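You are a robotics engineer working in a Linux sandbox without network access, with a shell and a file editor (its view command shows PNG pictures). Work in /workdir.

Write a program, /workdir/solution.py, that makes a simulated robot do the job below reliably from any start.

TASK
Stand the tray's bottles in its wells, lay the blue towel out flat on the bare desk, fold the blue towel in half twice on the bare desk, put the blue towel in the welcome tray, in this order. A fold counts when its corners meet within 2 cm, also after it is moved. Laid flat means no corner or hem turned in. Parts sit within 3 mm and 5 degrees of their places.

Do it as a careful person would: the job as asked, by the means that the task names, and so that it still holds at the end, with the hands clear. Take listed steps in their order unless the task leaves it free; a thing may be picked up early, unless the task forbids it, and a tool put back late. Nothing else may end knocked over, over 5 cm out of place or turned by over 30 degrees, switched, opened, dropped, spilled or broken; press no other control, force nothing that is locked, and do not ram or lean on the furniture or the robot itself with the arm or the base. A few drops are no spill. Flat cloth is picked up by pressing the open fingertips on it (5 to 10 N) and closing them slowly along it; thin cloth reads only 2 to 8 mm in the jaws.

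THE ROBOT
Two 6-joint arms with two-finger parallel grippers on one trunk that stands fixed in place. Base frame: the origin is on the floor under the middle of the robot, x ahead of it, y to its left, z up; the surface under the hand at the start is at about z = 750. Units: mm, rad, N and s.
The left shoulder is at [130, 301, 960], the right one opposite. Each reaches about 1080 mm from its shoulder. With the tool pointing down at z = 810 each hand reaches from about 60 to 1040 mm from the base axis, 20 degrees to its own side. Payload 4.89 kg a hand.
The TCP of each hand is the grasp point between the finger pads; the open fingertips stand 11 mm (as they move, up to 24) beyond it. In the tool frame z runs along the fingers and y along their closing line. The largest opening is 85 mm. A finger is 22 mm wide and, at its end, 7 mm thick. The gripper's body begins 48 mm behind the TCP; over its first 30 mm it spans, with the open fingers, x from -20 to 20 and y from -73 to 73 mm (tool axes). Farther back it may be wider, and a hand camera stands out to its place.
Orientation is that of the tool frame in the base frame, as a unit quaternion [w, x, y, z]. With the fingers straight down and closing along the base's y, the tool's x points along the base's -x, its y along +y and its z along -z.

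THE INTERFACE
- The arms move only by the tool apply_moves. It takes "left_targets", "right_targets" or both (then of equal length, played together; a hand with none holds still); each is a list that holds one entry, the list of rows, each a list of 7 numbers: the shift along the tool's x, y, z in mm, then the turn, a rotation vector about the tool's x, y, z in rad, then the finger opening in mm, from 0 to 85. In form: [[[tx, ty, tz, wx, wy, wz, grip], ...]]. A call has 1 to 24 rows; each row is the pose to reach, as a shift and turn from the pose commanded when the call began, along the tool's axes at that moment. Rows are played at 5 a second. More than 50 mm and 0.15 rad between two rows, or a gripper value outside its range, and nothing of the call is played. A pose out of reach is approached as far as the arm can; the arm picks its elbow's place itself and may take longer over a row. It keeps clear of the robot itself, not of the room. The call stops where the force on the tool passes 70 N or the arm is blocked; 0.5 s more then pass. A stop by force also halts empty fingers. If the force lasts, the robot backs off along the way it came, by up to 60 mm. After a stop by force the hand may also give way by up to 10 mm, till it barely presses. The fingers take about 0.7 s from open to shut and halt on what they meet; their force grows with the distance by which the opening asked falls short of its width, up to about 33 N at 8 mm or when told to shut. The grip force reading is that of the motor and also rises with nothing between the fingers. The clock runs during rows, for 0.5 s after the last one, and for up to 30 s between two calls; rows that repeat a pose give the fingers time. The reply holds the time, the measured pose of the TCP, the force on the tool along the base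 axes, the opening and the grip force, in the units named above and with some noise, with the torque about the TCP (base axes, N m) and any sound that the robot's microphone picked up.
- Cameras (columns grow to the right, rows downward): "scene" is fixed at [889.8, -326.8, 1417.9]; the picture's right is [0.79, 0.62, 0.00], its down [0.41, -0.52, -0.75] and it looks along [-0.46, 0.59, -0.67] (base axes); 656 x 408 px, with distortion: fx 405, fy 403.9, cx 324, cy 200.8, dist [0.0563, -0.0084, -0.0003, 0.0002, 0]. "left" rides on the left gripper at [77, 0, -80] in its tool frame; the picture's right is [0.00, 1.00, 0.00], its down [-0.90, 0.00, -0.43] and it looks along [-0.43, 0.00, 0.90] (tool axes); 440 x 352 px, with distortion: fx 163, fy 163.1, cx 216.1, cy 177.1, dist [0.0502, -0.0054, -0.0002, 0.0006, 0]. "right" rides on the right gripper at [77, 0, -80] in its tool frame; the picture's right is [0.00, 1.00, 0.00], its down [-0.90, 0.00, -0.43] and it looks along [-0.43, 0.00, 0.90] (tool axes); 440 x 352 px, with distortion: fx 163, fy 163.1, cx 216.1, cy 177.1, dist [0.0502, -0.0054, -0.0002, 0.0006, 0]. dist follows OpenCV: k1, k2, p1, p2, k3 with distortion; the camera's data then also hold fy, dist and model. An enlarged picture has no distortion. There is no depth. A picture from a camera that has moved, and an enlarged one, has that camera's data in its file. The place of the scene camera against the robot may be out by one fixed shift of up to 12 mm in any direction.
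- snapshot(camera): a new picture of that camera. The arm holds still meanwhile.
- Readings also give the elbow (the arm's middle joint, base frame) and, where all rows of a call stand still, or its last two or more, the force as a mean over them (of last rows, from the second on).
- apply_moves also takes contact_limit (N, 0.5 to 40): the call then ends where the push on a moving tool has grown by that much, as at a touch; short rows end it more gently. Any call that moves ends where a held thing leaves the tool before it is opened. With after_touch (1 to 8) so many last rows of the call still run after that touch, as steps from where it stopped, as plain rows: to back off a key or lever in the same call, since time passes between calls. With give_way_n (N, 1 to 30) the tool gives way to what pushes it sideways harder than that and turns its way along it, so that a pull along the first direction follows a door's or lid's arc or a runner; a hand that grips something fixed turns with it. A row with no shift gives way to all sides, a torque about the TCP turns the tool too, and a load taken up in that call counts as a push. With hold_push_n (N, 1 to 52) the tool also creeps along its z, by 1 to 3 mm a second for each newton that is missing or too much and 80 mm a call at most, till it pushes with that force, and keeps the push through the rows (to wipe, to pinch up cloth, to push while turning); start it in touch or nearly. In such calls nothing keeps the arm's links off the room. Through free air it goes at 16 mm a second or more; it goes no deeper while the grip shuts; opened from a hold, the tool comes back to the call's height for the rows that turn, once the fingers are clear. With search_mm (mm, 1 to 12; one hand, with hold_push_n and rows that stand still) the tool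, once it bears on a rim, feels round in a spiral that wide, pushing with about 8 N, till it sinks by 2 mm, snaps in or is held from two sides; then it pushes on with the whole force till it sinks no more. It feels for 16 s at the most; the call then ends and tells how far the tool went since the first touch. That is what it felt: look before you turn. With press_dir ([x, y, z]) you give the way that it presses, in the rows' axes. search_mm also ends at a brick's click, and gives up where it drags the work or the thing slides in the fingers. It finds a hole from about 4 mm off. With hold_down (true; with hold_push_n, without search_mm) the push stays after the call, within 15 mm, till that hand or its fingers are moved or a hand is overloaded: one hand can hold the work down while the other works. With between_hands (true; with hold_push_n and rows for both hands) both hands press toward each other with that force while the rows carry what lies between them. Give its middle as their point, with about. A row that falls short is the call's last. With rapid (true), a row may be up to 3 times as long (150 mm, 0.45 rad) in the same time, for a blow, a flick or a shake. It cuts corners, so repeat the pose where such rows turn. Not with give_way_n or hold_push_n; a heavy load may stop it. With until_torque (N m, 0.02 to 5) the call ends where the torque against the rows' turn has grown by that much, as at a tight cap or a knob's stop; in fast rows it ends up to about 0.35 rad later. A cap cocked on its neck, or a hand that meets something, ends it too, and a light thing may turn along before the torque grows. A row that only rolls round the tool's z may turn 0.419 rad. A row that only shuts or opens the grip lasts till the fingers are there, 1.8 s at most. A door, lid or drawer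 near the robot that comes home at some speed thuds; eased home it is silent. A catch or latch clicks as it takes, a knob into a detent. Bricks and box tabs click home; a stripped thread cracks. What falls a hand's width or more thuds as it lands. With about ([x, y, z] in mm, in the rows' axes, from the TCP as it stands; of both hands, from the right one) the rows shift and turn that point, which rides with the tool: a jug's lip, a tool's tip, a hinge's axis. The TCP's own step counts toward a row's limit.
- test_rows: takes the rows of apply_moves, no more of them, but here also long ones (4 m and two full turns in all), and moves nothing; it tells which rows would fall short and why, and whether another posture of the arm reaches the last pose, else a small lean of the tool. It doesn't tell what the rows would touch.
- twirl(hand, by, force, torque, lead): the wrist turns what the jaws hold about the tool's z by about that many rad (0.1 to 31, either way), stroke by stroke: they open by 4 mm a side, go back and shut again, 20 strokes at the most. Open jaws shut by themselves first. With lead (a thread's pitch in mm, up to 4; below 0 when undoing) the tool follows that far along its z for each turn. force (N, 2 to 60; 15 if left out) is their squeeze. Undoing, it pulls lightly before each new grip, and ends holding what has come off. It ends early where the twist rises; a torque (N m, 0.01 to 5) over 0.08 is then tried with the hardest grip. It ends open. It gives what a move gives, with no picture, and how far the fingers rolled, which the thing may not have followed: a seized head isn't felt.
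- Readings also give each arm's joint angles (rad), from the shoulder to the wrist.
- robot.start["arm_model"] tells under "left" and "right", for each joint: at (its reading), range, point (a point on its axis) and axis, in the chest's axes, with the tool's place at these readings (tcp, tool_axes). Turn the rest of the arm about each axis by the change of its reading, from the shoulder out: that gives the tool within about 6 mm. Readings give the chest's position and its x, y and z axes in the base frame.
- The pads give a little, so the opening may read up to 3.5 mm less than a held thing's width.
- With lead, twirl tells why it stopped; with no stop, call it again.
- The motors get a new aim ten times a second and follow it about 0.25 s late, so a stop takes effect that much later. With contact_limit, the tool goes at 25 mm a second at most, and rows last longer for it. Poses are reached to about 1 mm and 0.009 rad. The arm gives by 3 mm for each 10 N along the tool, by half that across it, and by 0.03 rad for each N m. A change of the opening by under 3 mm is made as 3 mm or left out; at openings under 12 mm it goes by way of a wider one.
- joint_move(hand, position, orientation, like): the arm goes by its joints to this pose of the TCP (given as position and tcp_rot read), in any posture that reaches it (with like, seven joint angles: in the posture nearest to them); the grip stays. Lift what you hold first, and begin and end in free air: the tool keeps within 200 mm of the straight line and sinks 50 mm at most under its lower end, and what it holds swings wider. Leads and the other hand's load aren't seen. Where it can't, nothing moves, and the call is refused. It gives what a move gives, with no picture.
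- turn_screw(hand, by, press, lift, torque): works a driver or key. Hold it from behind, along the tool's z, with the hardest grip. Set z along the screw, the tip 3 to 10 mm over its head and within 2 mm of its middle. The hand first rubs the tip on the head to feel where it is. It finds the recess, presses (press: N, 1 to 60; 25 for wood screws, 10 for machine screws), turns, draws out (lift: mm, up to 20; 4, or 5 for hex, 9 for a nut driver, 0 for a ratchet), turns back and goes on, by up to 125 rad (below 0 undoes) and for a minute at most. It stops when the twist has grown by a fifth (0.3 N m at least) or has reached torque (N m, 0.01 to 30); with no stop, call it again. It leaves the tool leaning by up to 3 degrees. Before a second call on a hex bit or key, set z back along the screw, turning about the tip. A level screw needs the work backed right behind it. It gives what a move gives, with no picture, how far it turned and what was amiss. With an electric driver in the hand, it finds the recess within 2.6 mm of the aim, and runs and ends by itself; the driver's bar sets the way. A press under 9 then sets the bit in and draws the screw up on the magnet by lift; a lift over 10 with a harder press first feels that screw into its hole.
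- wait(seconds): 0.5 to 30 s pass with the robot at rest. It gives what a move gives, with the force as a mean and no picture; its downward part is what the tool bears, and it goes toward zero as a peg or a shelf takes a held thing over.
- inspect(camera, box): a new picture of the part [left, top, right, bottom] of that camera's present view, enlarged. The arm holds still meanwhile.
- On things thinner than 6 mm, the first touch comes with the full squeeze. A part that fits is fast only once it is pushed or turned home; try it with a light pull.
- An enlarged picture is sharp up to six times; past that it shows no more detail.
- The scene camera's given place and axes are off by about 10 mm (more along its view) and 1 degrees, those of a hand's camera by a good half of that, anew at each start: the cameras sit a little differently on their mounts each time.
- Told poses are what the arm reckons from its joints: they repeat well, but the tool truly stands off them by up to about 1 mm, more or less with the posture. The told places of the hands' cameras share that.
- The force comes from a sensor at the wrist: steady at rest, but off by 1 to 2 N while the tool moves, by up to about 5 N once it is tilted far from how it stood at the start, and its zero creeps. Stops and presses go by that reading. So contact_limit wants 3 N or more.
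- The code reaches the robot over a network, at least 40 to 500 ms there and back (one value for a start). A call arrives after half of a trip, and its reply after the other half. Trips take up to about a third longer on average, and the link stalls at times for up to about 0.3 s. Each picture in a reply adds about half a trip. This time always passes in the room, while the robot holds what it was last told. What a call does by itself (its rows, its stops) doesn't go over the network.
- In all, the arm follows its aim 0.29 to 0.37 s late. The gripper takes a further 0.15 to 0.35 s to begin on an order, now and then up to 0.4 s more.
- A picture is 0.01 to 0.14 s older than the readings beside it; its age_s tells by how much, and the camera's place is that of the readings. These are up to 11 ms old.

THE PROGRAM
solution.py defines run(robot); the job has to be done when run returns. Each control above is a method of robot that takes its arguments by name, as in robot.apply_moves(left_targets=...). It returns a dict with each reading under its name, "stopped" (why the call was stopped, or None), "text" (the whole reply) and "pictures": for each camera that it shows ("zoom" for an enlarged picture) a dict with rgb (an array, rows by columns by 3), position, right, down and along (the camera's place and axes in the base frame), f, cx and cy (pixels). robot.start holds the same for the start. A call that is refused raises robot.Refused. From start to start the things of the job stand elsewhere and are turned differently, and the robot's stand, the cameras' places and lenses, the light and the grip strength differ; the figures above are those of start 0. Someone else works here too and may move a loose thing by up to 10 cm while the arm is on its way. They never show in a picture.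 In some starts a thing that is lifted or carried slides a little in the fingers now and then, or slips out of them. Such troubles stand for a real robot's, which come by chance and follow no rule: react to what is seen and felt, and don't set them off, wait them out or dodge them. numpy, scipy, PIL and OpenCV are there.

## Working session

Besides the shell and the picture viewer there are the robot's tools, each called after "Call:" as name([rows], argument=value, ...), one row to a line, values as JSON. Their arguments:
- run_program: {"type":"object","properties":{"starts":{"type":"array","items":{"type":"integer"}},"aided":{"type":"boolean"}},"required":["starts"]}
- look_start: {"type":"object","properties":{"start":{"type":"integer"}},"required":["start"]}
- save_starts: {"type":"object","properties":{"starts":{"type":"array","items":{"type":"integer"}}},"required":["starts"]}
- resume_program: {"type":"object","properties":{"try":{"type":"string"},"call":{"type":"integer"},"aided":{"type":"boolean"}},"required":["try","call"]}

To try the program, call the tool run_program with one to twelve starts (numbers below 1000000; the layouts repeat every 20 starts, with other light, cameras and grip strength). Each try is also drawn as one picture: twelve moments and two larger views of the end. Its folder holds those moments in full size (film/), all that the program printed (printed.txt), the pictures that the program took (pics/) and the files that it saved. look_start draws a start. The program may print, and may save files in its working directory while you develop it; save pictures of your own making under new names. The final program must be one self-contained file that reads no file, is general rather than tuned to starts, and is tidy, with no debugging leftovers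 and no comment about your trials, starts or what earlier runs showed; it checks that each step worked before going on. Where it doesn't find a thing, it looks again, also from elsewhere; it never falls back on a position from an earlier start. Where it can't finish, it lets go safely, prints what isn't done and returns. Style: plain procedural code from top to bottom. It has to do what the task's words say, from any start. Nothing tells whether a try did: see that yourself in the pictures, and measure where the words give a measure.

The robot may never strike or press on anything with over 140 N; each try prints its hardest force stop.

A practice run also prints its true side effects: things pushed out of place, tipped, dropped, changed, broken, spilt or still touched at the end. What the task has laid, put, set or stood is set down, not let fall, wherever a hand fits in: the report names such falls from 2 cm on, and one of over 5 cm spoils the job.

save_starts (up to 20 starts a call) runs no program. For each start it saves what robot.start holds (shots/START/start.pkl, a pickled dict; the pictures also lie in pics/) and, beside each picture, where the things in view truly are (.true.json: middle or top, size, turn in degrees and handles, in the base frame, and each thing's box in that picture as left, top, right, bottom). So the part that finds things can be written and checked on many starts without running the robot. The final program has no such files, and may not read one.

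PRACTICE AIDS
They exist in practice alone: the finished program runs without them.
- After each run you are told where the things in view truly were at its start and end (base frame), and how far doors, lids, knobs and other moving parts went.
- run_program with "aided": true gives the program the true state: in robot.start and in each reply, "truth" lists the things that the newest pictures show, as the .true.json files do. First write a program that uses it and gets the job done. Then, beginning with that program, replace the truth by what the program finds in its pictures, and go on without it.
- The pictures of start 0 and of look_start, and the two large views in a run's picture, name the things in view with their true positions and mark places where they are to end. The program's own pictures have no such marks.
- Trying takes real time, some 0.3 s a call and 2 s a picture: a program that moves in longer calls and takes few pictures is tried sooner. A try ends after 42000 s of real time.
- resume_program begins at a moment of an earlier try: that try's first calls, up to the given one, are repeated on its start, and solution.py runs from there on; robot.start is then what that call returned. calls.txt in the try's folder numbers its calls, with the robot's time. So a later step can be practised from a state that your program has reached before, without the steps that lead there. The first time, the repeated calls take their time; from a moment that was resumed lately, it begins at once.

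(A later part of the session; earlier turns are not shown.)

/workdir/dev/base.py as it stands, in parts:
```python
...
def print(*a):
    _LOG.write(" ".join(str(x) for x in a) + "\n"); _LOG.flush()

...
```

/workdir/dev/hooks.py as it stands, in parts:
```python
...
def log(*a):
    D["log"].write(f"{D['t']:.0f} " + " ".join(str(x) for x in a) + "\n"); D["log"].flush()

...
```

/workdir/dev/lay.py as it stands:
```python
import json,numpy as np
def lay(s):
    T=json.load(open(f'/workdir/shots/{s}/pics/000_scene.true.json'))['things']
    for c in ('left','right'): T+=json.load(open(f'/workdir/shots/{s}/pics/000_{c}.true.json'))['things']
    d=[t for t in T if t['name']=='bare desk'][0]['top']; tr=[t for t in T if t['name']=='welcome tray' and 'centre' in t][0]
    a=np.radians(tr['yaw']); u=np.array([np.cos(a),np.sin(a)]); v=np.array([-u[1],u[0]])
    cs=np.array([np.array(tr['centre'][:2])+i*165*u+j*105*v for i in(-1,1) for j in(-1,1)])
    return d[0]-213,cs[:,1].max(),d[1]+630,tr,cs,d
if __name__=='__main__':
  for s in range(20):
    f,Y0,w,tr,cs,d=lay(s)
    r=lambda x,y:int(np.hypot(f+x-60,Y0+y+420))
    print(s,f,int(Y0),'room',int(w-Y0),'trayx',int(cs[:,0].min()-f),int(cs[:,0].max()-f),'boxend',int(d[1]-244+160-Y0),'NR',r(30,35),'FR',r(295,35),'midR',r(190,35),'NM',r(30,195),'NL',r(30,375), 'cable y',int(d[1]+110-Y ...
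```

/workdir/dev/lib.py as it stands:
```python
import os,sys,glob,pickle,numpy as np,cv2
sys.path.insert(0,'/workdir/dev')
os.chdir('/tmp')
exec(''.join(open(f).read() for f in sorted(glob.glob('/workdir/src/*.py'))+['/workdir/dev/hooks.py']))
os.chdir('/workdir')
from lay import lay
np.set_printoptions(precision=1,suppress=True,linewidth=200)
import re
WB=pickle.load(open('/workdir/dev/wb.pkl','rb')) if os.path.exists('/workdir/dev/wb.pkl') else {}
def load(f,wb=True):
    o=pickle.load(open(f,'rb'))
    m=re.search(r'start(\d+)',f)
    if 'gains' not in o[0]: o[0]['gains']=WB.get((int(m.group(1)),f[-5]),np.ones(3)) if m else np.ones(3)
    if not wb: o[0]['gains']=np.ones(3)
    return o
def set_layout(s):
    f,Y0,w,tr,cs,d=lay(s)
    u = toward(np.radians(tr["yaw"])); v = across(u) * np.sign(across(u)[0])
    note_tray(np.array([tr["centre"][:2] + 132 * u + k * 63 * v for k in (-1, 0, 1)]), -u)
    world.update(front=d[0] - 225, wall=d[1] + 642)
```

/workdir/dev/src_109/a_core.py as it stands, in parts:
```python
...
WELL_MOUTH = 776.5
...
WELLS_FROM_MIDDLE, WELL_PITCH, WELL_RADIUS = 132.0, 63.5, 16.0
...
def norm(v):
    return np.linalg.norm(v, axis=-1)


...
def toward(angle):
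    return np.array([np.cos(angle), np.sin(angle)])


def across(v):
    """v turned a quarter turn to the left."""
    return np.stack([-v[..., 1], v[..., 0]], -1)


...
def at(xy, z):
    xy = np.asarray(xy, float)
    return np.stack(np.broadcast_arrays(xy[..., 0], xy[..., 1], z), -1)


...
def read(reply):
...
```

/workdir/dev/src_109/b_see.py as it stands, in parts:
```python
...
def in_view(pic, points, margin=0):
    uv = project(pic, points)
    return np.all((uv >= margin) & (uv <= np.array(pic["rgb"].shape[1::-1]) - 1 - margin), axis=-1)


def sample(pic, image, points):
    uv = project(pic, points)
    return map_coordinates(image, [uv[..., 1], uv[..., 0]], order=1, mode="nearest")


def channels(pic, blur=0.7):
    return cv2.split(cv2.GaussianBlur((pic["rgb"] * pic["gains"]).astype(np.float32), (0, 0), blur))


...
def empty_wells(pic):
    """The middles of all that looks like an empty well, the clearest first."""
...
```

View /workdir/view/a.png

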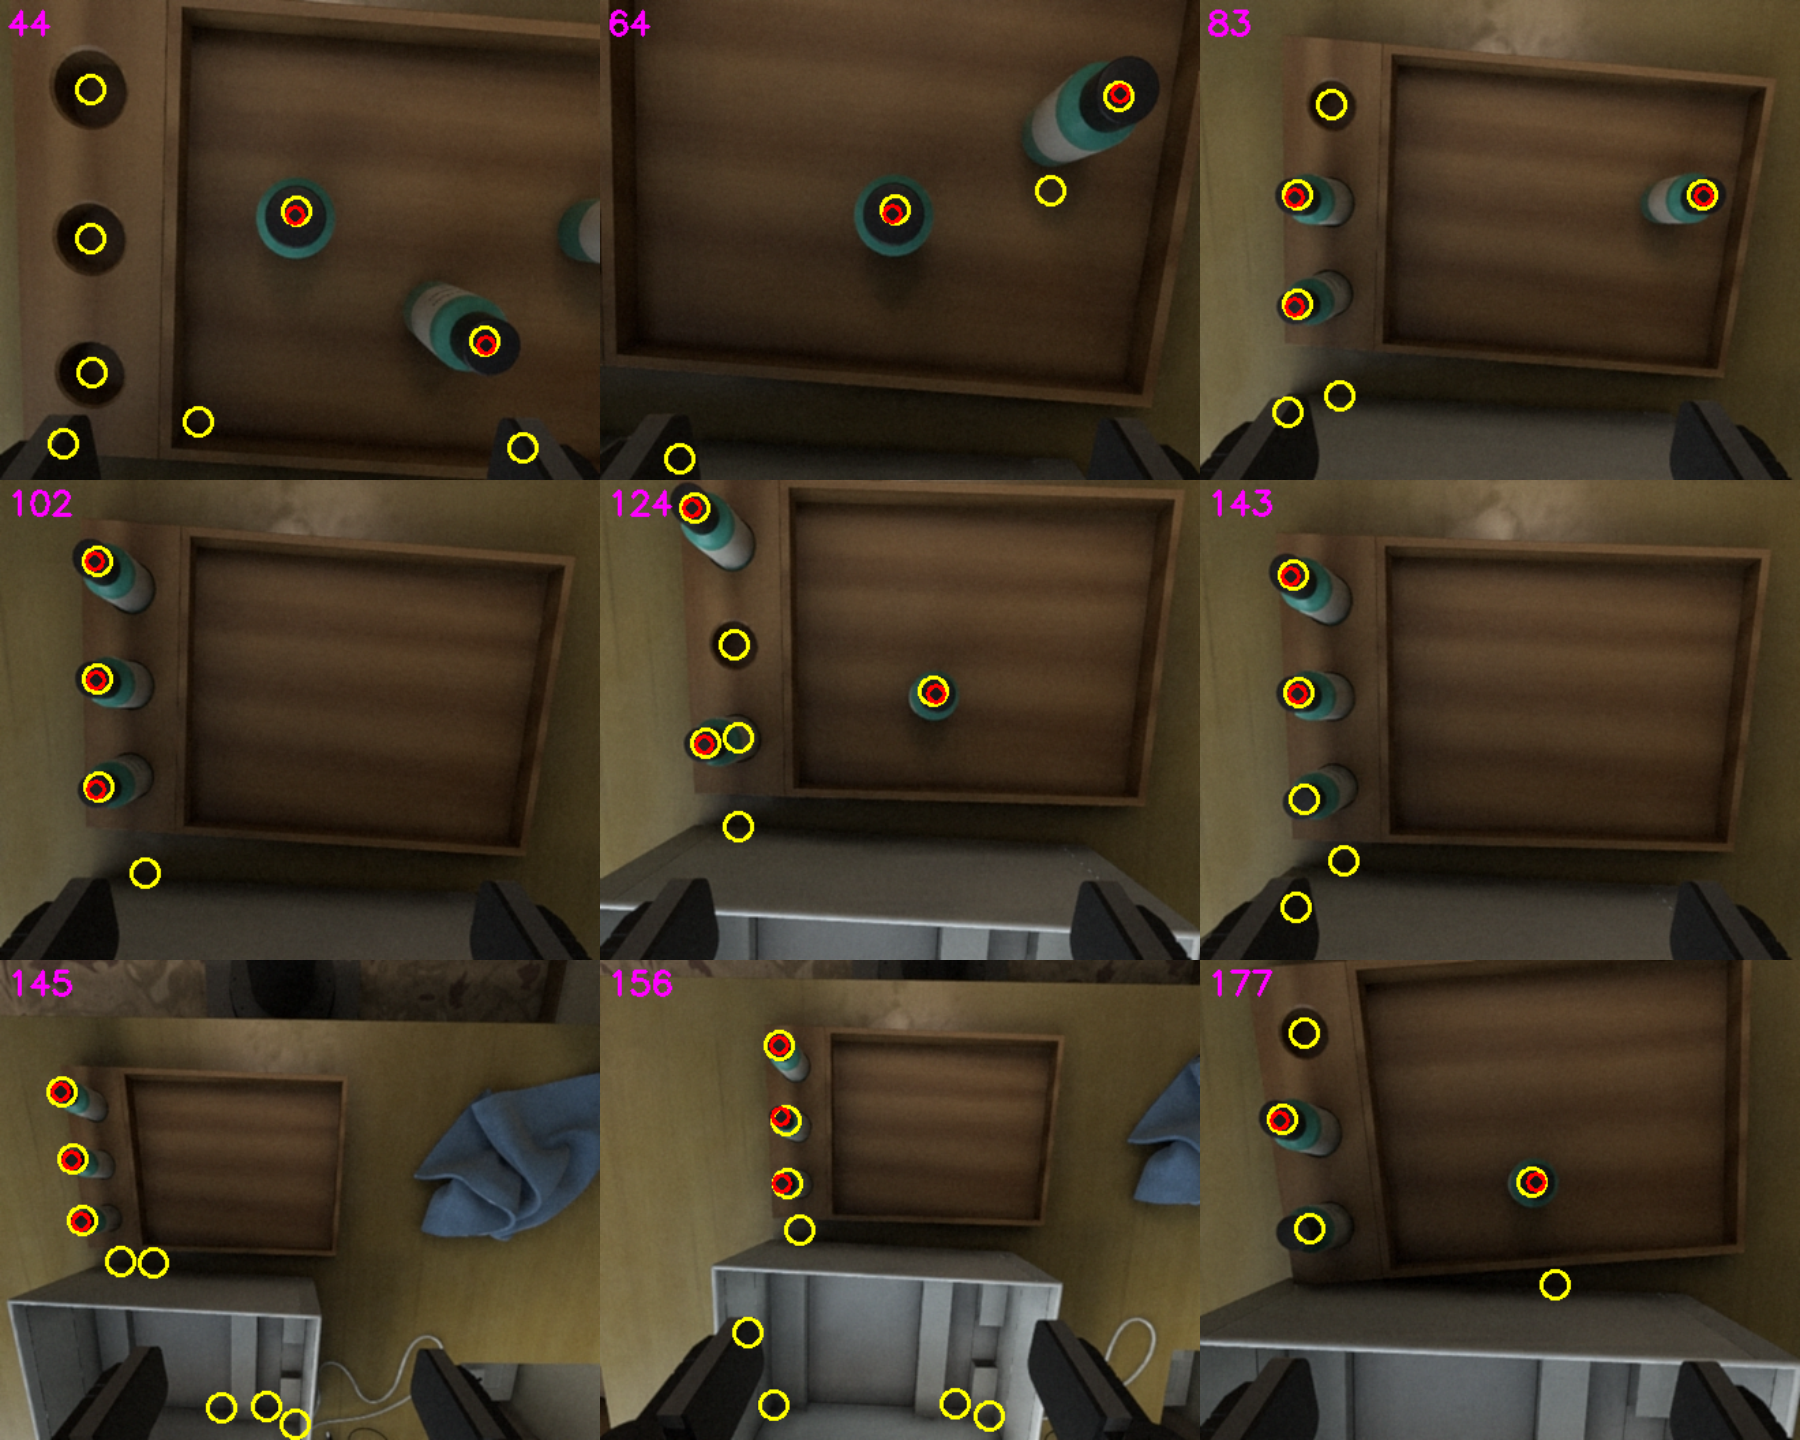

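```bash
cd /workdir && cat dev/capev.py; cat dev/hooks.py | head -120; ls runs/*/*_r.pkl | wc -l; nproc; ls runs | wc -l
```

```text
exec(open('/workdir/dev/lib.py').read())
from multiprocessing import Pool
def one(f):
    try: pic,tr,hd,w=load(f)
    except Exception: return None
    if not tr: return None
    B=[t for t in tr if t['name']=='mouthwash bottle']
    if not B or any(5<t['tilt']<80 or t['tilt']<=5 and abs(t['centre'][2]-798)>3 for t in B): return None
    if pic['position'][2]<940: return None
    S=[t for t in B if t['tilt']<=5]; Ly=[t for t in B if t['tilt']>5]
    res=[]
    for g in (np.ones(3),pic['gains']):
        C=caps(dict(pic,gains=g))
        P_=[on_level(pic,c,831) for c in C]
        miss=sum(1 for t in S if in_view(pic,at(t['centre'][:2],831),25) and not any(norm(p-t['centre'][:2])<10 for p in P_))
        lmiss=sum(1 for t in Ly if in_view(pic,at(t['centre'][:2],778),45) and not any(norm(on_level(pic,c,778)-t['centre'][:2])<50 for c in C))
        false=sum(1 for c,p in zip(C,P_) if not any(norm(p-t['centre'][:2])<14 for t in S) and not any(norm(on_level(pic,c,778)-t['centre'][:2])<50 for t in Ly))
        res+= [miss,lmiss,false]
    return f,len(S),len(Ly),*res
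if __name__=='__main__':
    fs=sorted(glob.glob('runs/*/*_r.pkl'))
    with Pool(8) as p: R=[r for r in p.map(one,fs,chunksize=20) if r]
    pickle.dump(R,open('/tmp/capev.pkl','wb'))
    print(len(R),np.array([r[1:] for r in R]).sum(0))


import pickle, time
D = {"n": 0, "log": open("log.txt", "w"), "t": 0}

def log(*a):
    D["log"].write(f"{D['t']:.0f} " + " ".join(str(x) for x in a) + "\n"); D["log"].flush()

def rel(P):
    P = np.array(P, float)
    P[..., 0] -= world.get("front", 0); P[..., 1] -= world.get("tray_end", 0)
    return str(P.round().astype(int).tolist()).replace(" ", "")

def dev_read(reply):
    D["n"] += 1
    D["t"] = reply.get("t", D["t"])
    if reply.get("truth"):
        D["truth"] = reply["truth"]
    if reply.get("stopped") and "changed by as much" not in reply["stopped"]:
        log("STOP", reply["stopped"][:150], hands())
    D["last"] = reply

def hands():
    return " ".join(f"{h[0]}{rel(hand[h]['p'])}o={hand[h]['opening']}" for h in HANDS)

def dev_keep(h, pic):
    pickle.dump((pic, D.get("truth"), {h: dict(hand[h]) for h in HANDS}, {k: v for k, v in world.items() if k != "robot"}), open(f"{D['n'] - 1:03d}_{h[0]}.pkl", "wb"))

def truth(name):
    return [t for t in D.get("truth", []) if t["name"] == name]

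def towel_truth():
    t = truth("blue towel")
    if not t: return ""
    c = np.array(t[0]['own_corners'])
    d = norm(c[:, None] - c)
    extra = f" SPREAD {d.max():.0f}" if d.max() < 80 else f" PAIRS {np.sort(d, 1)[:, 1].max():.0f}" if np.sort(d, 1)[:, 1].max() < 50 else ""
    return f"open {t[0]['lies_open']} top {t[0]['top_z']:.0f} {rel(c)}{extra}"

def tray_truth(wells, bottles):
    T = [t for t in truth("welcome tray") if "centre" in t]
    out = ""
    if T:
        a = np.radians(T[0]["yaw"]); c = np.array(T[0]["centre"][:2]) + 132 * toward(a)
        out += f"wellerr {(wells.mean(0) - c).round(1)}"
        W = [c + k * 63 * across(toward(a)) for k in (-1, 0, 1)]
        for t in truth("mouthwash bottle"):
            p = np.array(t["centre"][:2])
            e = min([b - p for b in bottles], key=norm).round() if bottles else None
            out += f" | z{t['centre'][2]:.0f} t{t['tilt']} w{min(norm(w - p) for w in W):.0f}"
    return out

def held_truth():
    T = truth("mouthwash bottle")
    if not T: return ""
    b = min(T, key=lambda t: norm(np.array(t["centre"][:2]) - hand["right"]["p"][:2]))
    return f"held {(np.array(b['centre']) - hand['right']['p']).round()} tilt {b['tilt']}"

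def fold_report(tag, outline, way):
    middle, along, length = fold_frame(outline, way)
    local = (outline - middle) @ np.c_[along, across(along)]
    widths = [round(np.ptp(local[np.abs(local[:, 0] - s * (length / 2 - 25)) < 10, 1])) for s in (-1, 0, 1)]
    extra = ""
    if truth("blue towel"):
        c = np.array(truth("blue towel")[0]["own_corners"]); c = c[np.argsort(c[:, 2])]
        l = (c[:, :2] - middle) @ np.c_[along, across(along)]
        if tag == "FOLD1":
            ends = [l[l[:, 0] * s > 0] for s in (-1, 1)]
            extra = "top-bottom " + " ".join(str((e[-1] - e[0]).round().astype(int).tolist()) for e in ends if len(e))
        else:
            d = l - l.mean(0)
            extra = f"along {d[:, 0].round().astype(int).tolist()} across {d[:, 1].round().astype(int).tolist()} XY {norm(l[:, None] - l).max():.0f} 3D {norm(c[:, None] - c).max():.0f}"
        extra += f" z {(c[:, 2] - 750).astype(int).tolist()}"
    log(tag, f"call {D['n'] - 1} len {length:.0f} widths {widths} sides {as_rectangle(outline)[1].round().astype(int).tolist()} area {area(outline) / TOWEL_LONG / TOWEL_SHORT:.3f}", extra)

def dev_border(*a):
    D["border"] = a

class Enough(Exception):
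    pass

def dev_round(outline):
    D["round"] = D.get("round", 0) + 1
    if "rounds" in P and (D["round"] > P["rounds"] or D["round"] > 1 and area(outline) < P.get("least", 0) * TOWEL_AREA):
        raise Enough()
3628
2
347
```

```bash
cd /workdir && sed -n 60,260p src/a_core.py
```

```text
def unit(v):
    return np.asarray(v, float) / np.linalg.norm(v)


def norm(v):
    return np.linalg.norm(v, axis=-1)


def heading(v):
    return np.arctan2(v[1], v[0])


def toward(angle):
    return np.array([np.cos(angle), np.sin(angle)])


def across(v):
    """v turned a quarter turn to the left."""
    return np.stack([-v[..., 1], v[..., 0]], -1)


def wrap(angle, period=2 * np.pi):
    return (angle + period / 2) % period - period / 2


def at(xy, z):
    xy = np.asarray(xy, float)
    return np.stack(np.broadcast_arrays(xy[..., 0], xy[..., 1], z), -1)


def turned(rotation_vector):
    return Rotation.from_rotvec(rotation_vector).as_matrix()


def down(yaw=0.0, lean=0.0, lean_to=np.pi):
    """The tool pointing down, its jaws closing along y turned by yaw, its tip leaning toward the heading lean_to."""
    return turned(at(-lean * across(toward(lean_to)), 0)) @ turned(yaw * UP) @ np.diag([-1.0, 1.0, -1.0])


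def turn_between(first, last):
    """The rotation vector, in the tool's axes, between two orientations, by the way round that the wrist's stop leaves open."""
    turn = Rotation.from_matrix(first.T @ last).as_rotvec()
    yaws = [heading(-R[:2, 0] - across(R[:2, 1])) for R in (first, last)]
    return turn - 2 * np.pi * unit(turn) if abs(yaws[1] - yaws[0]) > 3 and turn[2] * (yaws[1] - yaws[0]) > 0 else turn


def tip_length(opening):
    """How far the fingertips stand beyond the TCP."""
    return np.interp(opening, [0, 20, 45, 65, 85], [24, 24, 22, 18, 11])


def arm_points(h, p, R):
    """Points along the forearm and the wrist at this pose; None unless the arm gets there with its joints off their stops."""
    base = at(ARM_BASE[h], SHOULDER_Z)
    wrist = p - 242 * R[:, 2] - base
    if norm(wrist[:2]) < 180:
        return None
    plane = toward(heading(wrist) + SIDE[h] * np.arcsin(133 / norm(wrist[:2])))
    link = unit(np.cross(R[:, 2], at(across(plane), 0)))
    joint = wrist - 100 * link
    end = at(plane * (joint[:2] @ plane), joint[2])
    if not 150 < norm(end) < 806 or abs(np.arctan2(link @ R[:, 1], -link @ R[:, 0])) > 2.85:
        return None
    pitch = np.arctan2(end[2], end[:2] @ plane) + np.arccos((UPPER_ARM ** 2 + end @ end - FOREARM ** 2) / (2 * UPPER_ARM * norm(end)))
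    elbow = UPPER_ARM * at(np.cos(pitch) * plane, np.sin(pitch))
    return base + np.r_[np.linspace(elbow, end, 12), [(end + joint) / 2, joint]]


def reaches(h, p, R):
    return arm_points(h, p, R) is not None


def tray_axes():
    return np.c_[world["tray"]["axis"], across(world["tray"]["axis"])]


def compartment():
    return world["tray"]["middle"] + COMPARTMENT_FROM_MIDDLE * world["tray"]["axis"]


def hand_balls(p, R):
    return p + HAND_BALLS[:, :3] @ R.T


def fits(h, p, R, bottles=()):
    """Whether the arm gets to this pose, and keeps off the desk, the wall, the white box, the tray and the bottles."""
    arm = arm_points(h, p, R)
    if arm is None:
        return False
    c, radius = np.r_[hand_balls(p, R), arm], np.r_[HAND_BALLS[:, 3], np.full(len(arm), ARM_RADIUS)] + 4
    tray = world["tray"]
    local = (c[:, :2] - tray["middle"]) @ tray_axes()
    from_wall = world["wall"] - c[:, 1]
    beside_box = np.maximum(BOX_FROM_WALL[0] - from_wall, from_wall - BOX_FROM_WALL[1])
    gaps = [c[:, 2] - DESK, from_wall,
            norm(np.maximum(np.c_[np.abs(local) - TRAY_HALF, c[:, 2] - TRAY_RIM], 0)),
            norm(np.maximum(np.c_[world["front"] + BOX_DEPTH - c[:, 0], beside_box, c[:, 2] - BOX_TOP], 0))]
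    for bottle in (*tray["wells"], *bottles):
        gaps.append(norm(np.maximum(np.c_[norm(c[:, :2] - bottle) - 14, c[:, 2] - TRAY_FLOOR - BOTTLE_HEIGHT], 0)))
    return bool(np.all(np.array(gaps) > radius))


# ---------------------------------------------------------------- moving

def read(reply):
    for h in HANDS:
        if h + "_position" in reply:
            w, x, y, z = reply[h + "_tcp_rot"]
            hand[h].update(p=np.array(reply[h + "_position"], float), R=Rotation.from_quat([x, y, z, w]).as_matrix(),
                           opening=reply[h + "_opening"])
    world["time"] = reply.get("t", world.get("time"))
    dev_read(reply)  # dev
    return reply


def arrived(goals):
    """Whether the hands are at these points; one that lags is given a moment more."""
    if any(norm(hand[h]["p"] - goal) > 4 for h, goal in goals.items()):
        log("lag", [round(norm(hand[h]["p"] - goal)) for h, goal in goals.items()])  # dev
        read(world["robot"].wait(seconds=0.6))
    return all(norm(hand[h]["p"] - goal) < 10 for h, goal in goals.items())


def play(paths, **options):
    """Plays (position, orientation, grip) rows for one hand or both; tells why they were stopped, or None."""
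    for first in range(0, len(next(iter(paths.values()))), 24):
        targets = {}
        for h, path in paths.items():
            p0, R0 = hand[h]["p"], hand[h]["R"]
            rows = [[*R0.T @ (p - p0), *Rotation.from_matrix(R0.T @ R).as_rotvec(), grip] for p, R, grip in path[first:first + 24]]
            targets[h + "_targets"] = [np.array(rows).tolist()]
            hand[h]["grip"] = rows[-1][6]
        try:
            stopped = read(world["robot"].apply_moves(**targets, **options))["stopped"]
        except world["robot"].Refused as refusal:
            raise Trouble(f"a move was refused: {refusal}")
        if stopped:
            return stopped
        if not options and not arrived({h: path[:first + 24][-1][0] for h, path in paths.items()}):
            log("SHORT", hands(), D["last"]["text"][:500].replace("\n", " | "))  # dev
            return "a hand fell short"
    return None


def route(legs, speed=240.0, rest=0, **options):
    """Moves through (position, orientation, grip) waypoints, where None keeps what was before; tells why it stopped."""
    paths = {h: [(hand[h]["p"], hand[h]["R"], hand[h]["grip"])] for h in legs}
    for waypoints in zip(*legs.values()):
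        steps = {}
        for h, (p, R, grip) in zip(legs, waypoints):
            p0, R0, grip0 = paths[h][-1]
            steps[h] = (np.zeros(3) if p is None else p - p0,
                        np.zeros(3) if R is None else turn_between(R0, R),
                        grip0 if grip is None else grip)
        count = int(np.ceil(max(max(5 * norm(shift) / speed, norm(turn) / 0.135, 1) for shift, turn, _ in steps.values())))
        for h, (shift, turn, grip) in steps.items():
            p0, R0, _ = paths[h][-1]
            paths[h] += [(p0 + shift * i / count, R0 @ turned(turn * i / count), grip) for i in range(1, count + 1)]
    return play({h: path[1:] + path[-1:] * rest for h, path in paths.items()}, **options)


def travel(legs, **options):
    """A route that has to run to its end."""
    stopped = route(legs, **options)
    if stopped:
        raise Trouble(stopped)


def move(h, p=None, R=None, grip=None, **options):
    travel({h: [(p, R, grip)]}, **options)


def touch_down(h, lowest, force=4):
    """Lowers the hand till it touches; False if it gets to the height lowest without a touch."""
    return route({h: [(at(hand[h]["p"], lowest), None, None)]}, speed=25, contact_limit=force) is not None


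def above(h, p, R, z):
    """The point over this pose at the height z or higher, drawn in as far as the arm's reach asks."""
    p = at(p, max(z, p[2]))
    for _ in range(12):
        if not reaches(h, p, R) and norm(p[:2] - ARM_BASE[h]) > 600:
            p = p - at(10 * unit(p[:2] - ARM_BASE[h]), 0)
    return p


def rise(h, z):
    """The waypoint straight over the hand."""
    return above(h, hand[h]["p"], hand[h]["R"], z), None, None


def park(h):
    if norm(hand[h]["p"] - PARKING[h]) > 20:
        travel({h: [rise(h, CLEAR), (PARKING[h], down(), 85)]})


def make_way(h):
    """Takes the other hand, which is empty, out of this one's way."""
    park("left" if h == "right" else "right")
```

```bash
cd /workdir && cat > dev/wellev.py <<'EOF'
exec(open('/workdir/dev/lib.py').read())
from multiprocessing import Pool
import json
def feats(pic):
    image = np.log(channels(pic, 0.4)[0] + 8)
    r,g,b=channels(pic)
    out=[]
    rays = toward(np.linspace(0, 2 * np.pi, 48, endpoint=False)).T
    radii = WELL_RADIUS + np.arange(-3.5, 4, 0.2)
    for m in empty_wells(pic):
        values = sample(pic, image, at(m + rays[:, None] * radii[:, None], WELL_MOUTH))
        edge = radii[gaussian_filter1d(values, 3, axis=1, order=1, mode="nearest").argmax(1)]
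        step=values[:,-1]-values[:,0]
        ring=at(m+rays*(WELL_RADIUS+6),WELL_MOUTH)
        rg=sample(pic,r,ring)/(sample(pic,g,ring)+0.5)
        out.append((m,np.mean(np.abs(edge-WELL_RADIUS)<1.5),np.median(edge),np.percentile(step,20),np.median(step),np.percentile(rg,25),pic['f']/norm(at(m,WELL_MOUTH)-pic['position'])))
    return out
def one(f):
    try: pic,tr,hd,w=load(f)
    except Exception: return []
    if not tr: return []
    T=[t for t in tr if t['name']=='welcome tray' and 'centre' in t]
    if not T: return []
    a=np.radians(T[0]['yaw']); c=np.array(T[0]['centre'][:2])+132*toward(a)
    W=np.array([c+k*63.5*across(toward(a)) for k in (-1,0,1)])
    if not in_view(pic,at(W,WELL_MOUTH)).any(): return []
    B=[np.array(t['centre'][:2]) for t in tr if t['name']=='mouthwash bottle']
    res=[]
    for m,*x in feats(pic):
        d=norm(W-m); k=d.argmin()
        lab=0 if d[k]>12 else 2 if any(norm(b-W[k])<12 for b in B) else 1
        res.append((f,lab,*x))
    return res
if __name__=='__main__':
    fs=sorted(glob.glob('runs/*/*_r.pkl'))
    fs=[f for f in fs if int(os.path.basename(f)[:-6])<200]
    import random; random.seed(1); random.shuffle(fs); fs=fs[:900]
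    with Pool(2) as p: R=[x for r in p.map(one,fs,chunksize=20) for x in r]
    pickle.dump(R,open('/tmp/wellev.pkl','wb'))
    A=np.array([r[1:] for r in R]); np.set_printoptions(precision=2)
    for lab in (0,1,2):
        print(lab,(A[:,0]==lab).sum())
        for i,n in enumerate(['round','radius','p20','med','rg','ppm']):
            print('  ',n,np.percentile(A[A[:,0]==lab,i+1],[0,0.5,2,10,50,90,98,99.5,100]))
EOF
time OMP_NUM_THREADS=1 timeout 400 python3 dev/wellev.py
```

```text
Traceback (most recent call last):
  File "/workdir/dev/wellev.py", line 36, in <module>
    fs=[f for f in fs if int(os.path.basename(f)[:-6])<200]
                         ~~~^^^^^^^^^^^^^^^^^^^^^^^^^^
ValueError: invalid literal for int() with base 10: '01_over'

real	0m1.201s
user	0m0.563s
sys	0m0.240s
```

```bash
cd /workdir && sed -i "s/fs=\[f for f in fs if int(os.path.basename(f)\[:-6\])<200\]/fs=[f for f in fs if os.path.basename(f)[:-6].isdigit() and int(os.path.basename(f)[:-6])<200]/" dev/wellev.py && time OMP_NUM_THREADS=1 timeout 400 python3 dev/wellev.py
```

```text
0 2341
   round [0.   0.08 0.21 0.33 0.52 0.71 0.92 1.   1.  ]
   radius [13.3  13.5  13.8  14.3  15.3  16.7  17.3  17.73 18.6 ]
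   p20 [-0.91 -0.08 -0.04  0.01  0.23  0.51  0.58  0.63  0.78]
   med [0.01 0.07 0.12 0.19 0.51 0.73 0.85 0.95 1.24]
   rg [0.5  0.54 0.61 0.81 1.06 1.26 1.32 1.37 1.45]
   ppm [0.34 0.4  0.43 0.53 0.96 1.6  2.2  2.69 3.59]
1 1475
   round [0.27 0.58 0.83 0.96 1.   1.   1.   1.   1.  ]
   radius [14.3  14.5  14.9  15.3  15.7  16.3  16.7  17.16 17.3 ]
   p20 [0.01 0.26 0.31 0.4  0.58 0.77 0.89 1.08 1.22]
   med [0.48 0.52 0.58 0.68 0.86 1.06 1.26 1.36 1.55]
   rg [0.99 1.17 1.21 1.25 1.29 1.34 1.39 1.41 1.44]
   ppm [0.46 0.47 0.5  0.55 1.39 1.73 2.05 2.18 3.32]
2 24
   round [0.27 0.29 0.33 0.42 0.64 0.7  0.73 0.75 0.75]
   radius [14.3  14.3  14.3  14.5  16.5  17.04 17.21 17.28 17.3 ]
   p20 [-0.16 -0.16 -0.16 -0.12  0.09  0.42  0.46  0.47  0.48]
   med [0.18 0.18 0.18 0.21 0.47 0.61 0.65 0.66 0.66]
   rg [0.99 0.99 1.   1.01 1.11 1.27 1.28 1.28 1.28]
   ppm [0.57 0.61 0.74 0.95 1.24 1.71 2.62 3.17 3.35]
real	0m33.472s
user	0m38.649s
sys	0m2.389s
```

```bash
cd /workdir && cat > dev/wellev2.py <<'EOF'
exec(open('/workdir/dev/wellev.py').read().split("if __name__")[0])
R=pickle.load(open('/tmp/wellev.pkl','rb'))
for r in sorted([r for r in R if r[1]==1 and r[2]<0.85],key=lambda r:r[2]): print(r[0],np.round(r[2:],2).tolist())
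print()
for r in sorted([r for r in R if r[1]==0 and r[2]>0.75 and r[6]>1.12],key=lambda r:r[2]): print(r[0],np.round(r[2:],2).tolist())
def mk(f):
    j=json.load(open(f[:-3]+'json'))
    return {**{k:np.array(v) if isinstance(v,list) else v for k,v in j.items()},'rgb':cv2.imread(f)[:,:,::-1].copy(),'gains':np.array([1,1,1.03])}
for n in (83,102,124,143,145,156):
    for x in feats(mk(f'runs/109_start691/pics/{n:03d}_zoom.png')):
        if 600<x[0][0]<640 and abs(x[0][1]+210)<12: print(n,x[0],np.round(x[1:],2).tolist())
EOF
python3 dev/wellev2.py
```

```text
runs/106_start643/003_r.pkl [0.27, 14.3, 0.62, 0.72, 1.24, 0.5]
runs/103_start557/003_r.pkl [0.44, 14.3, 0.63, 0.76, 1.32, 0.46]
runs/091_start155/011_r.pkl [0.44, 14.3, 0.38, 0.63, 1.26, 1.74]
runs/106_start643/003_r.pkl [0.46, 14.3, 0.57, 0.74, 1.23, 0.48]
runs/093_start135/009_r.pkl [0.5, 14.4, 0.54, 0.81, 1.3, 1.59]
runs/100_start443/003_r.pkl [0.52, 14.5, 0.73, 0.79, 1.26, 0.48]
runs/106_start643/003_r.pkl [0.54, 14.5, 0.69, 0.81, 1.24, 0.51]
runs/069_start102/037_r.pkl [0.58, 17.3, 0.67, 0.8, 1.28, 1.54]
runs/069_start102/031_r.pkl [0.58, 17.2, 0.74, 0.99, 1.29, 1.6]
runs/100_start443/003_r.pkl [0.6, 14.5, 0.75, 0.84, 1.29, 0.5]
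runs/069_start102/057_r.pkl [0.62, 17.3, 0.72, 0.91, 1.28, 1.54]
runs/100_start456/003_r.pkl [0.62, 14.5, 0.62, 0.71, 1.29, 0.49]
runs/069_start102/033_r.pkl [0.65, 17.3, 0.69, 0.91, 1.28, 1.54]
runs/092_start129/009_r.pkl [0.67, 17.3, 0.38, 1.25, 1.26, 1.54]
runs/093_start129/009_r.pkl [0.67, 17.3, 0.39, 1.25, 1.26, 1.54]
runs/103_start557/003_r.pkl [0.71, 14.6, 0.61, 0.8, 1.3, 0.47]
runs/069_start102/031_r.pkl [0.71, 17.3, 0.65, 0.75, 1.28, 1.55]
runs/069_start102/055_r.pkl [0.73, 17.2, 0.64, 0.75, 1.28, 1.55]
runs/093_start138/005_r.pkl [0.73, 16.0, 0.36, 0.72, 1.24, 1.13]
runs/098_start417/035_r.pkl [0.73, 15.5, 0.15, 0.53, 1.28, 1.38]
runs/069_start102/055_r.pkl [0.75, 16.7, 0.77, 0.98, 1.29, 1.6]
runs/100_start456/003_r.pkl [0.75, 14.7, 0.67, 0.79, 1.32, 0.51]
runs/019_start17/037_r.pkl [0.79, 16.4, 0.43, 0.8, 1.18, 2.06]
runs/103_start557/003_r.pkl [0.81, 14.7, 0.51, 0.85, 1.28, 0.48]
runs/091_start150/013_r.pkl [0.81, 17.1, 0.33, 0.52, 1.3, 1.6]
runs/091_start157/007_r.pkl [0.81, 14.9, 0.46, 0.8, 1.35, 1.6]
runs/019_start17/013_r.pkl [0.81, 15.5, 0.46, 0.64, 0.99, 1.42]
runs/099_start458/036_r.pkl [0.83, 15.9, 0.4, 0.73, 1.27, 1.43]
runs/098_start406/003_r.pkl [0.83, 14.8, 0.6, 0.66, 1.32, 0.51]
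runs/091_start150/041_r.pkl [0.83, 15.9, 0.45, 0.61, 1.34, 2.36]
runs/099_start421/064_r.pkl [0.83, 15.5, 0.28, 0.66, 1.32, 1.32]
runs/035_start17/013_r.pkl [0.83, 15.1, 0.42, 0.65, 1.0, 1.43]
runs/061_start17/013_r.pkl [0.83, 15.1, 0.31, 0.66, 1.0, 1.42]
runs/069_start102/037_r.pkl [0.83, 17.1, 0.8, 0.95, 1.29, 1.6]
runs/015_start10/041_r.pkl [0.83, 15.7, 0.54, 0.71, 1.33, 2.12]
runs/100_start456/003_r.pkl [0.83, 14.7, 0.65, 0.89, 1.33, 0.52]
runs/076_start126/009_r.pkl [0.83, 17.1, 0.38, 1.12, 1.25, 1.55]

runs/099_start458/036_r.pkl [0.77, 15.6, 0.39, 0.55, 1.25, 1.59]
runs/015_start18/033_r.pkl [0.77, 15.8, 0.32, 0.41, 1.29, 1.0]
runs/071_start127/036_r.pkl [0.77, 15.2, 0.45, 0.62, 1.23, 1.55]
runs/106_start658/034_r.pkl [0.77, 15.5, 0.36, 0.44, 1.27, 1.03]
runs/069_start115/049_r.pkl [0.77, 16.5, 0.33, 0.56, 1.29, 0.99]
runs/035_start1/049_r.pkl [0.77, 16.4, 0.32, 0.55, 1.25, 1.01]
runs/093_start135/005_r.pkl [0.77, 16.4, 0.52, 0.63, 1.26, 1.11]
runs/099_start421/064_r.pkl [0.77, 17.1, 0.49, 0.74, 1.28, 1.49]
runs/091_start153/047_r.pkl [0.77, 15.1, 0.44, 0.56, 1.26, 1.51]
runs/103_start558/003_r.pkl [0.77, 15.5, 0.31, 0.38, 1.24, 0.55]
runs/018_start6/035_r.pkl [0.77, 15.1, 0.34, 0.64, 1.27, 1.54]
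runs/035_start17/013_r.pkl [0.77, 16.5, 0.43, 0.54, 1.25, 1.58]
runs/092_start134/005_r.pkl [0.77, 16.9, 0.35, 0.63, 1.24, 1.1]
runs/091_start178/049_r.pkl [0.77, 16.7, 0.44, 0.6, 1.24, 0.99]
runs/035_start11/049_r.pkl [0.77, 16.3, 0.16, 0.57, 1.31, 1.01]
runs/094_start217/037_r.pkl [0.77, 15.1, 0.11, 0.33, 1.21, 1.56]
runs/076_start135/005_r.pkl [0.77, 16.3, 0.54, 0.64, 1.26, 1.11]
runs/100_start478/003_r.pkl [0.79, 15.1, 0.27, 0.32, 1.31, 0.55]
runs/015_start1/035_r.pkl [0.79, 15.5, 0.47, 0.57, 1.25, 1.61]
runs/103_start538/005_r.pkl [0.79, 16.5, 0.2, 0.51, 1.15, 1.1]
runs/106_start643/027_r.pkl [0.79, 16.3, 0.43, 0.57, 1.14, 0.65]
runs/093_start135/011_r.pkl [0.79, 14.7, 0.62, 0.9, 1.3, 1.75]
runs/091_start155/005_r.pkl [0.79, 16.3, 0.55, 0.73, 1.24, 1.1]
runs/106_start658/034_r.pkl [0.79, 16.9, 0.51, 0.62, 1.21, 1.01]
runs/092_start158/003_r.pkl [0.79, 15.4, 0.27, 0.36, 1.27, 0.55]
runs/092_start115/027_r.pkl [0.79, 16.3, 0.51, 0.58, 1.17, 0.66]
runs/093_start141/027_r.pkl [0.79, 16.5, 0.52, 0.56, 1.17, 0.68]
runs/103_start558/034_r.pkl [0.79, 16.1, 0.3, 0.49, 1.3, 1.03]
runs/094_start214/085_r.pkl [0.79, 15.5, 0.13, 0.51, 1.28, 1.0]
runs/091_start153/005_r.pkl [0.79, 16.8, 0.49, 0.61, 1.23, 1.1]
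runs/071_start122/033_r.pkl [0.79, 16.5, 0.26, 0.58, 1.26, 0.98]
runs/106_start644/084_r.pkl [0.79, 16.3, 0.14, 0.43, 1.29, 1.0]
runs/094_start215/035_r.pkl [0.79, 15.3, 0.42, 0.64, 1.25, 1.58]
runs/103_start538/033_r.pkl [0.79, 15.5, 0.19, 0.38, 1.25, 1.0]
runs/099_start433/003_r.pkl [0.79, 15.5, 0.2, 0.54, 1.21, 0.55]
runs/103_start537/005_r.pkl [0.79, 16.3, 0.37, 0.53, 1.26, 1.13]
runs/103_start537/005_r.pkl [0.79, 16.1, 0.26, 0.44, 1.29, 1.13]
runs/106_start658/050_r.pkl [0.79, 16.9, 0.51, 0.6, 1.22, 1.01]
runs/051_start1/028_r.pkl [0.79, 16.4, 0.17, 0.55, 1.28, 1.01]
runs/100_start456/050_r.pkl [0.79, 16.3, 0.24, 0.49, 1.27, 0.97]
runs/091_start157/027_r.pkl [0.81, 15.9, 0.18, 0.5, 1.29, 0.67]
runs/098_start411/033_r.pkl [0.81, 15.9, 0.25, 0.59, 1.26, 1.02]
runs/069_start113/003_r.pkl [0.81, 15.1, 0.08, 0.53, 1.25, 0.55]
runs/069_start113/003_r.pkl [0.81, 15.1, 0.17, 0.34, 1.26, 0.55]
runs/019_start17/013_r.pkl [0.81, 16.6, 0.42, 0.53, 1.26, 1.58]
runs/061_start10/035_r.pkl [0.81, 15.7, 0.43, 0.57, 1.25, 1.54]
runs/091_start141/027_r.pkl [0.81, 16.4, 0.49, 0.56, 1.17, 0.68]
runs/106_start645/035_r.pkl [0.81, 15.9, 0.28, 0.63, 1.27, 1.53]
runs/091_start153/035_r.pkl [0.81, 15.1, 0.43, 0.63, 1.26, 1.51]
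runs/094_start213/078_r.pkl [0.81, 16.7, 0.07, 0.53, 1.27, 0.98]
runs/099_start438/033_r.pkl [0.81, 16.3, 0.31, 0.41, 1.29, 1.02]
runs/091_start157/013_r.pkl [0.81, 16.9, 0.39, 0.53, 1.32, 1.58]
runs/100_start478/003_r.pkl [0.83, 15.6, 0.28, 0.37, 1.24, 0.54]
runs/076_start134/033_r.pkl [0.83, 16.0, 0.21, 0.61, 1.28, 1.01]
runs/099_start430/033_r.pkl [0.83, 16.3, 0.18, 0.5, 1.27, 0.99]
runs/099_start458/050_r.pkl [0.83, 16.5, 0.46, 0.57, 1.22, 1.0]
runs/099_start421/050_r.pkl [0.83, 16.1, 0.31, 0.53, 1.29, 0.96]
runs/018_start17/005_r.pkl [0.83, 15.7, 0.29, 0.36, 1.29, 1.13]
runs/035_start17/005_r.pkl [0.83, 15.5, 0.27, 0.48, 1.26, 1.14]
runs/035_start17/005_r.pkl [0.83, 15.7, 0.28, 0.37, 1.29, 1.13]
runs/094_start213/035_r.pkl [0.83, 16.9, 0.18, 0.68, 1.25, 1.54]
runs/100_start456/036_r.pkl [0.83, 15.5, 0.35, 0.65, 1.26, 1.52]
runs/035_start17/049_r.pkl [0.83, 15.7, 0.21, 0.51, 1.26, 0.98]
runs/071_start121/033_r.pkl [0.83, 15.3, 0.28, 0.58, 1.25, 1.0]
runs/099_start425/033_r.pkl [0.85, 16.3, 0.17, 0.53, 1.26, 0.97]
runs/099_start427/033_r.pkl [0.85, 15.3, 0.51, 0.63, 1.25, 1.01]
runs/103_start558/034_r.pkl [0.85, 16.7, 0.45, 0.58, 1.26, 1.02]
runs/018_start17/005_r.pkl [0.85, 15.5, 0.36, 0.5, 1.27, 1.14]
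runs/094_start213/003_r.pkl [0.85, 15.1, 0.35, 0.56, 1.32, 0.55]
runs/094_start204/033_r.pkl [0.85, 15.7, 0.06, 0.59, 1.25, 1.01]
runs/099_start422/033_r.pkl [0.85, 15.9, 0.24, 0.62, 1.26, 1.02]
runs/103_start538/033_r.pkl [0.85, 16.4, 0.44, 0.59, 1.21, 0.99]
runs/094_start219/034_r.pkl [0.85, 15.7, 0.12, 0.59, 1.25, 1.02]
runs/019_start11/003_r.pkl [0.85, 15.7, 0.36, 0.44, 1.25, 0.54]
runs/091_start147/036_r.pkl [0.88, 15.8, 0.39, 0.61, 1.24, 1.56]
runs/061_start17/033_r.pkl [0.88, 15.7, 0.23, 0.55, 1.26, 0.98]
runs/094_start202/033_r.pkl [0.88, 15.1, 0.41, 0.57, 1.28, 1.02]
runs/076_start131/082_r.pkl [0.88, 15.4, 0.53, 0.58, 1.24, 1.59]
runs/106_start642/033_r.pkl [0.88, 15.3, 0.18, 0.6, 1.28, 0.99]
runs/093_start135/009_r.pkl [0.88, 14.9, 0.48, 1.14, 1.27, 1.46]
runs/098_start407/034_r.pkl [0.88, 15.5, 0.36, 0.58, 1.22, 1.0]
runs/100_start452/033_r.pkl [0.88, 15.9, 0.29, 0.63, 1.25, 1.03]
runs/106_start644/033_r.pkl [0.9, 15.6, 0.09, 0.54, 1.28, 1.01]
runs/106_start657/050_r.pkl [0.9, 15.9, 0.24, 0.55, 1.24, 1.0]
runs/099_start425/033_r.pkl [0.9, 15.8, 0.28, 0.58, 1.25, 0.98]
runs/018_start17/050_r.pkl [0.9, 15.7, 0.22, 0.51, 1.25, 0.98]
runs/098_start403/035_r.pkl [0.9, 15.3, 0.41, 0.62, 1.25, 1.6]
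runs/069_start113/033_r.pkl [0.9, 15.9, 0.06, 0.56, 1.26, 1.01]
runs/069_start119/049_r.pkl [0.9, 16.3, 0.13, 0.56, 1.28, 1.0]
runs/091_start158/037_r.pkl [0.9, 15.3, 0.3, 0.52, 1.2, 2.38]
runs/099_start430/033_r.pkl [0.92, 16.3, 0.27, 0.57, 1.23, 1.0]
runs/103_start537/050_r.pkl [0.92, 15.9, 0.16, 0.48, 1.22, 1.02]
runs/098_start417/005_r.pkl [0.92, 16.1, 0.41, 0.56, 1.24, 1.14]
runs/106_start655/033_r.pkl [0.92, 16.0, 0.25, 0.59, 1.25, 0.99]
runs/091_start157/050_r.pkl [0.92, 15.7, 0.25, 0.54, 1.32, 0.98]
runs/093_start135/009_r.pkl [0.92, 15.1, 0.44, 1.0, 1.28, 1.56]
runs/100_start440/034_r.pkl [0.92, 15.9, 0.1, 0.59, 1.27, 1.0]
runs/091_start141/035_r.pkl [0.92, 15.9, 0.41, 0.66, 1.25, 1.62]
runs/091_start157/033_r.pkl [0.92, 15.7, 0.24, 0.58, 1.32, 0.98]
runs/035_start18/037_r.pkl [0.92, 15.8, 0.17, 0.6, 1.17, 2.36]
runs/019_start0/033_r.pkl [0.92, 16.1, 0.05, 0.61, 1.28, 1.01]
runs/035_start1/033_r.pkl [0.94, 16.2, 0.05, 0.57, 1.26, 1.02]
runs/069_start115/084_r.pkl [0.94, 16.1, 0.34, 0.46, 1.29, 1.0]
runs/091_start150/011_r.pkl [0.94, 17.0, 0.5, 0.79, 1.34, 1.52]
runs/099_start437/051_r.pkl [0.94, 15.9, 0.25, 0.57, 1.23, 1.02]
runs/091_start177/051_r.pkl [0.94, 16.0, 0.12, 0.53, 1.27, 1.06]
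runs/091_start156/033_r.pkl [0.94, 15.7, 0.16, 0.6, 1.25, 0.99]
runs/069_start103/033_r.pkl [0.94, 16.1, 0.14, 0.51, 1.25, 1.02]
runs/091_start153/128_r.pkl [0.94, 15.9, 0.26, 0.53, 1.27, 0.98]
runs/099_start437/034_r.pkl [0.94, 15.9, 0.28, 0.58, 1.23, 1.03]
runs/100_start477/051_r.pkl [0.94, 15.9, 0.36, 0.54, 1.24, 1.01]
runs/076_start126/009_r.pkl [0.94, 17.1, 0.42, 1.15, 1.23, 1.44]
runs/099_start437/038_r.pkl [0.96, 15.7, 0.29, 0.55, 1.21, 2.4]
runs/093_start135/007_r.pkl [0.96, 15.1, 0.51, 0.98, 1.27, 1.56]
runs/091_start156/104_r.pkl [0.96, 16.1, 0.16, 0.5, 1.28, 0.99]
runs/076_start135/007_r.pkl [0.96, 15.1, 0.51, 1.01, 1.27, 1.56]
runs/071_start122/033_r.pkl [0.96, 15.7, 0.42, 0.63, 1.23, 1.0]
runs/015_start18/033_r.pkl [0.98, 16.4, 0.48, 0.56, 1.25, 0.99]
runs/099_start439/003_r.pkl [0.98, 16.1, 0.36, 0.53, 1.3, 0.54]
runs/093_start135/007_r.pkl [0.98, 14.7, 0.66, 0.8, 1.32, 1.6]
runs/092_start157/003_r.pkl [0.98, 15.1, 0.63, 0.86, 1.41, 0.48]
runs/076_start135/005_r.pkl [0.98, 15.1, 0.51, 0.83, 1.3, 1.16]
runs/019_start11/003_r.pkl [0.98, 15.7, 0.36, 0.49, 1.26, 0.55]
runs/092_start129/009_r.pkl [1.0, 17.1, 0.43, 1.24, 1.24, 1.42]
runs/093_start135/011_r.pkl [1.0, 14.7, 0.78, 0.92, 1.32, 1.69]
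runs/099_start457/037_r.pkl [1.0, 15.7, 0.28, 0.65, 1.13, 2.49]
runs/076_start135/013_r.pkl [1.0, 15.1, 0.48, 1.01, 1.27, 1.56]
runs/093_start135/005_r.pkl [1.0, 15.1, 0.62, 0.7, 1.32, 1.14]
runs/093_start135/005_r.pkl [1.0, 15.1, 0.53, 0.8, 1.3, 1.16]
runs/093_start135/005_r.pkl [1.0, 15.3, 0.54, 0.83, 1.28, 1.14]
runs/035_start18/050_r.pkl [1.0, 16.3, 0.47, 0.58, 1.26, 0.99]
runs/076_start135/007_r.pkl [1.0, 14.7, 0.65, 0.81, 1.32, 1.6]
runs/092_start157/003_r.pkl [1.0, 15.1, 0.69, 0.77, 1.41, 0.46]
runs/092_start157/003_r.pkl [1.0, 15.2, 0.48, 0.92, 1.38, 0.48]
runs/099_start438/033_r.pkl [1.0, 16.5, 0.49, 0.59, 1.23, 1.02]
runs/099_start438/050_r.pkl [1.0, 16.5, 0.46, 0.6, 1.2, 1.02]
runs/076_start139/005_r.pkl [1.0, 15.3, 0.72, 0.89, 1.29, 1.13]
runs/076_start135/005_r.pkl [1.0, 15.1, 0.65, 0.72, 1.32, 1.14]
runs/076_start135/005_r.pkl [1.0, 15.3, 0.54, 0.87, 1.27, 1.14]
83 [ 624.4 -207.5] [0.58, 15.2, 0.12, 0.19, 1.07, 0.89]
102 [ 620.3 -203.7] [0.52, 15.5, 0.11, 0.19, 1.08, 0.9]
124 [ 626.8 -213.6] [0.54, 16.0, 0.12, 0.18, 1.06, 0.92]
143 [ 618.7 -207.8] [0.6, 15.9, 0.13, 0.32, 1.08, 0.91]
145 [ 618.2 -205.3] [0.5, 17.1, 0.17, 0.28, 1.08, 0.48]
156 [ 616.9 -211.9] [0.48, 15.3, 0.15, 0.29, 1.05, 0.57]
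```

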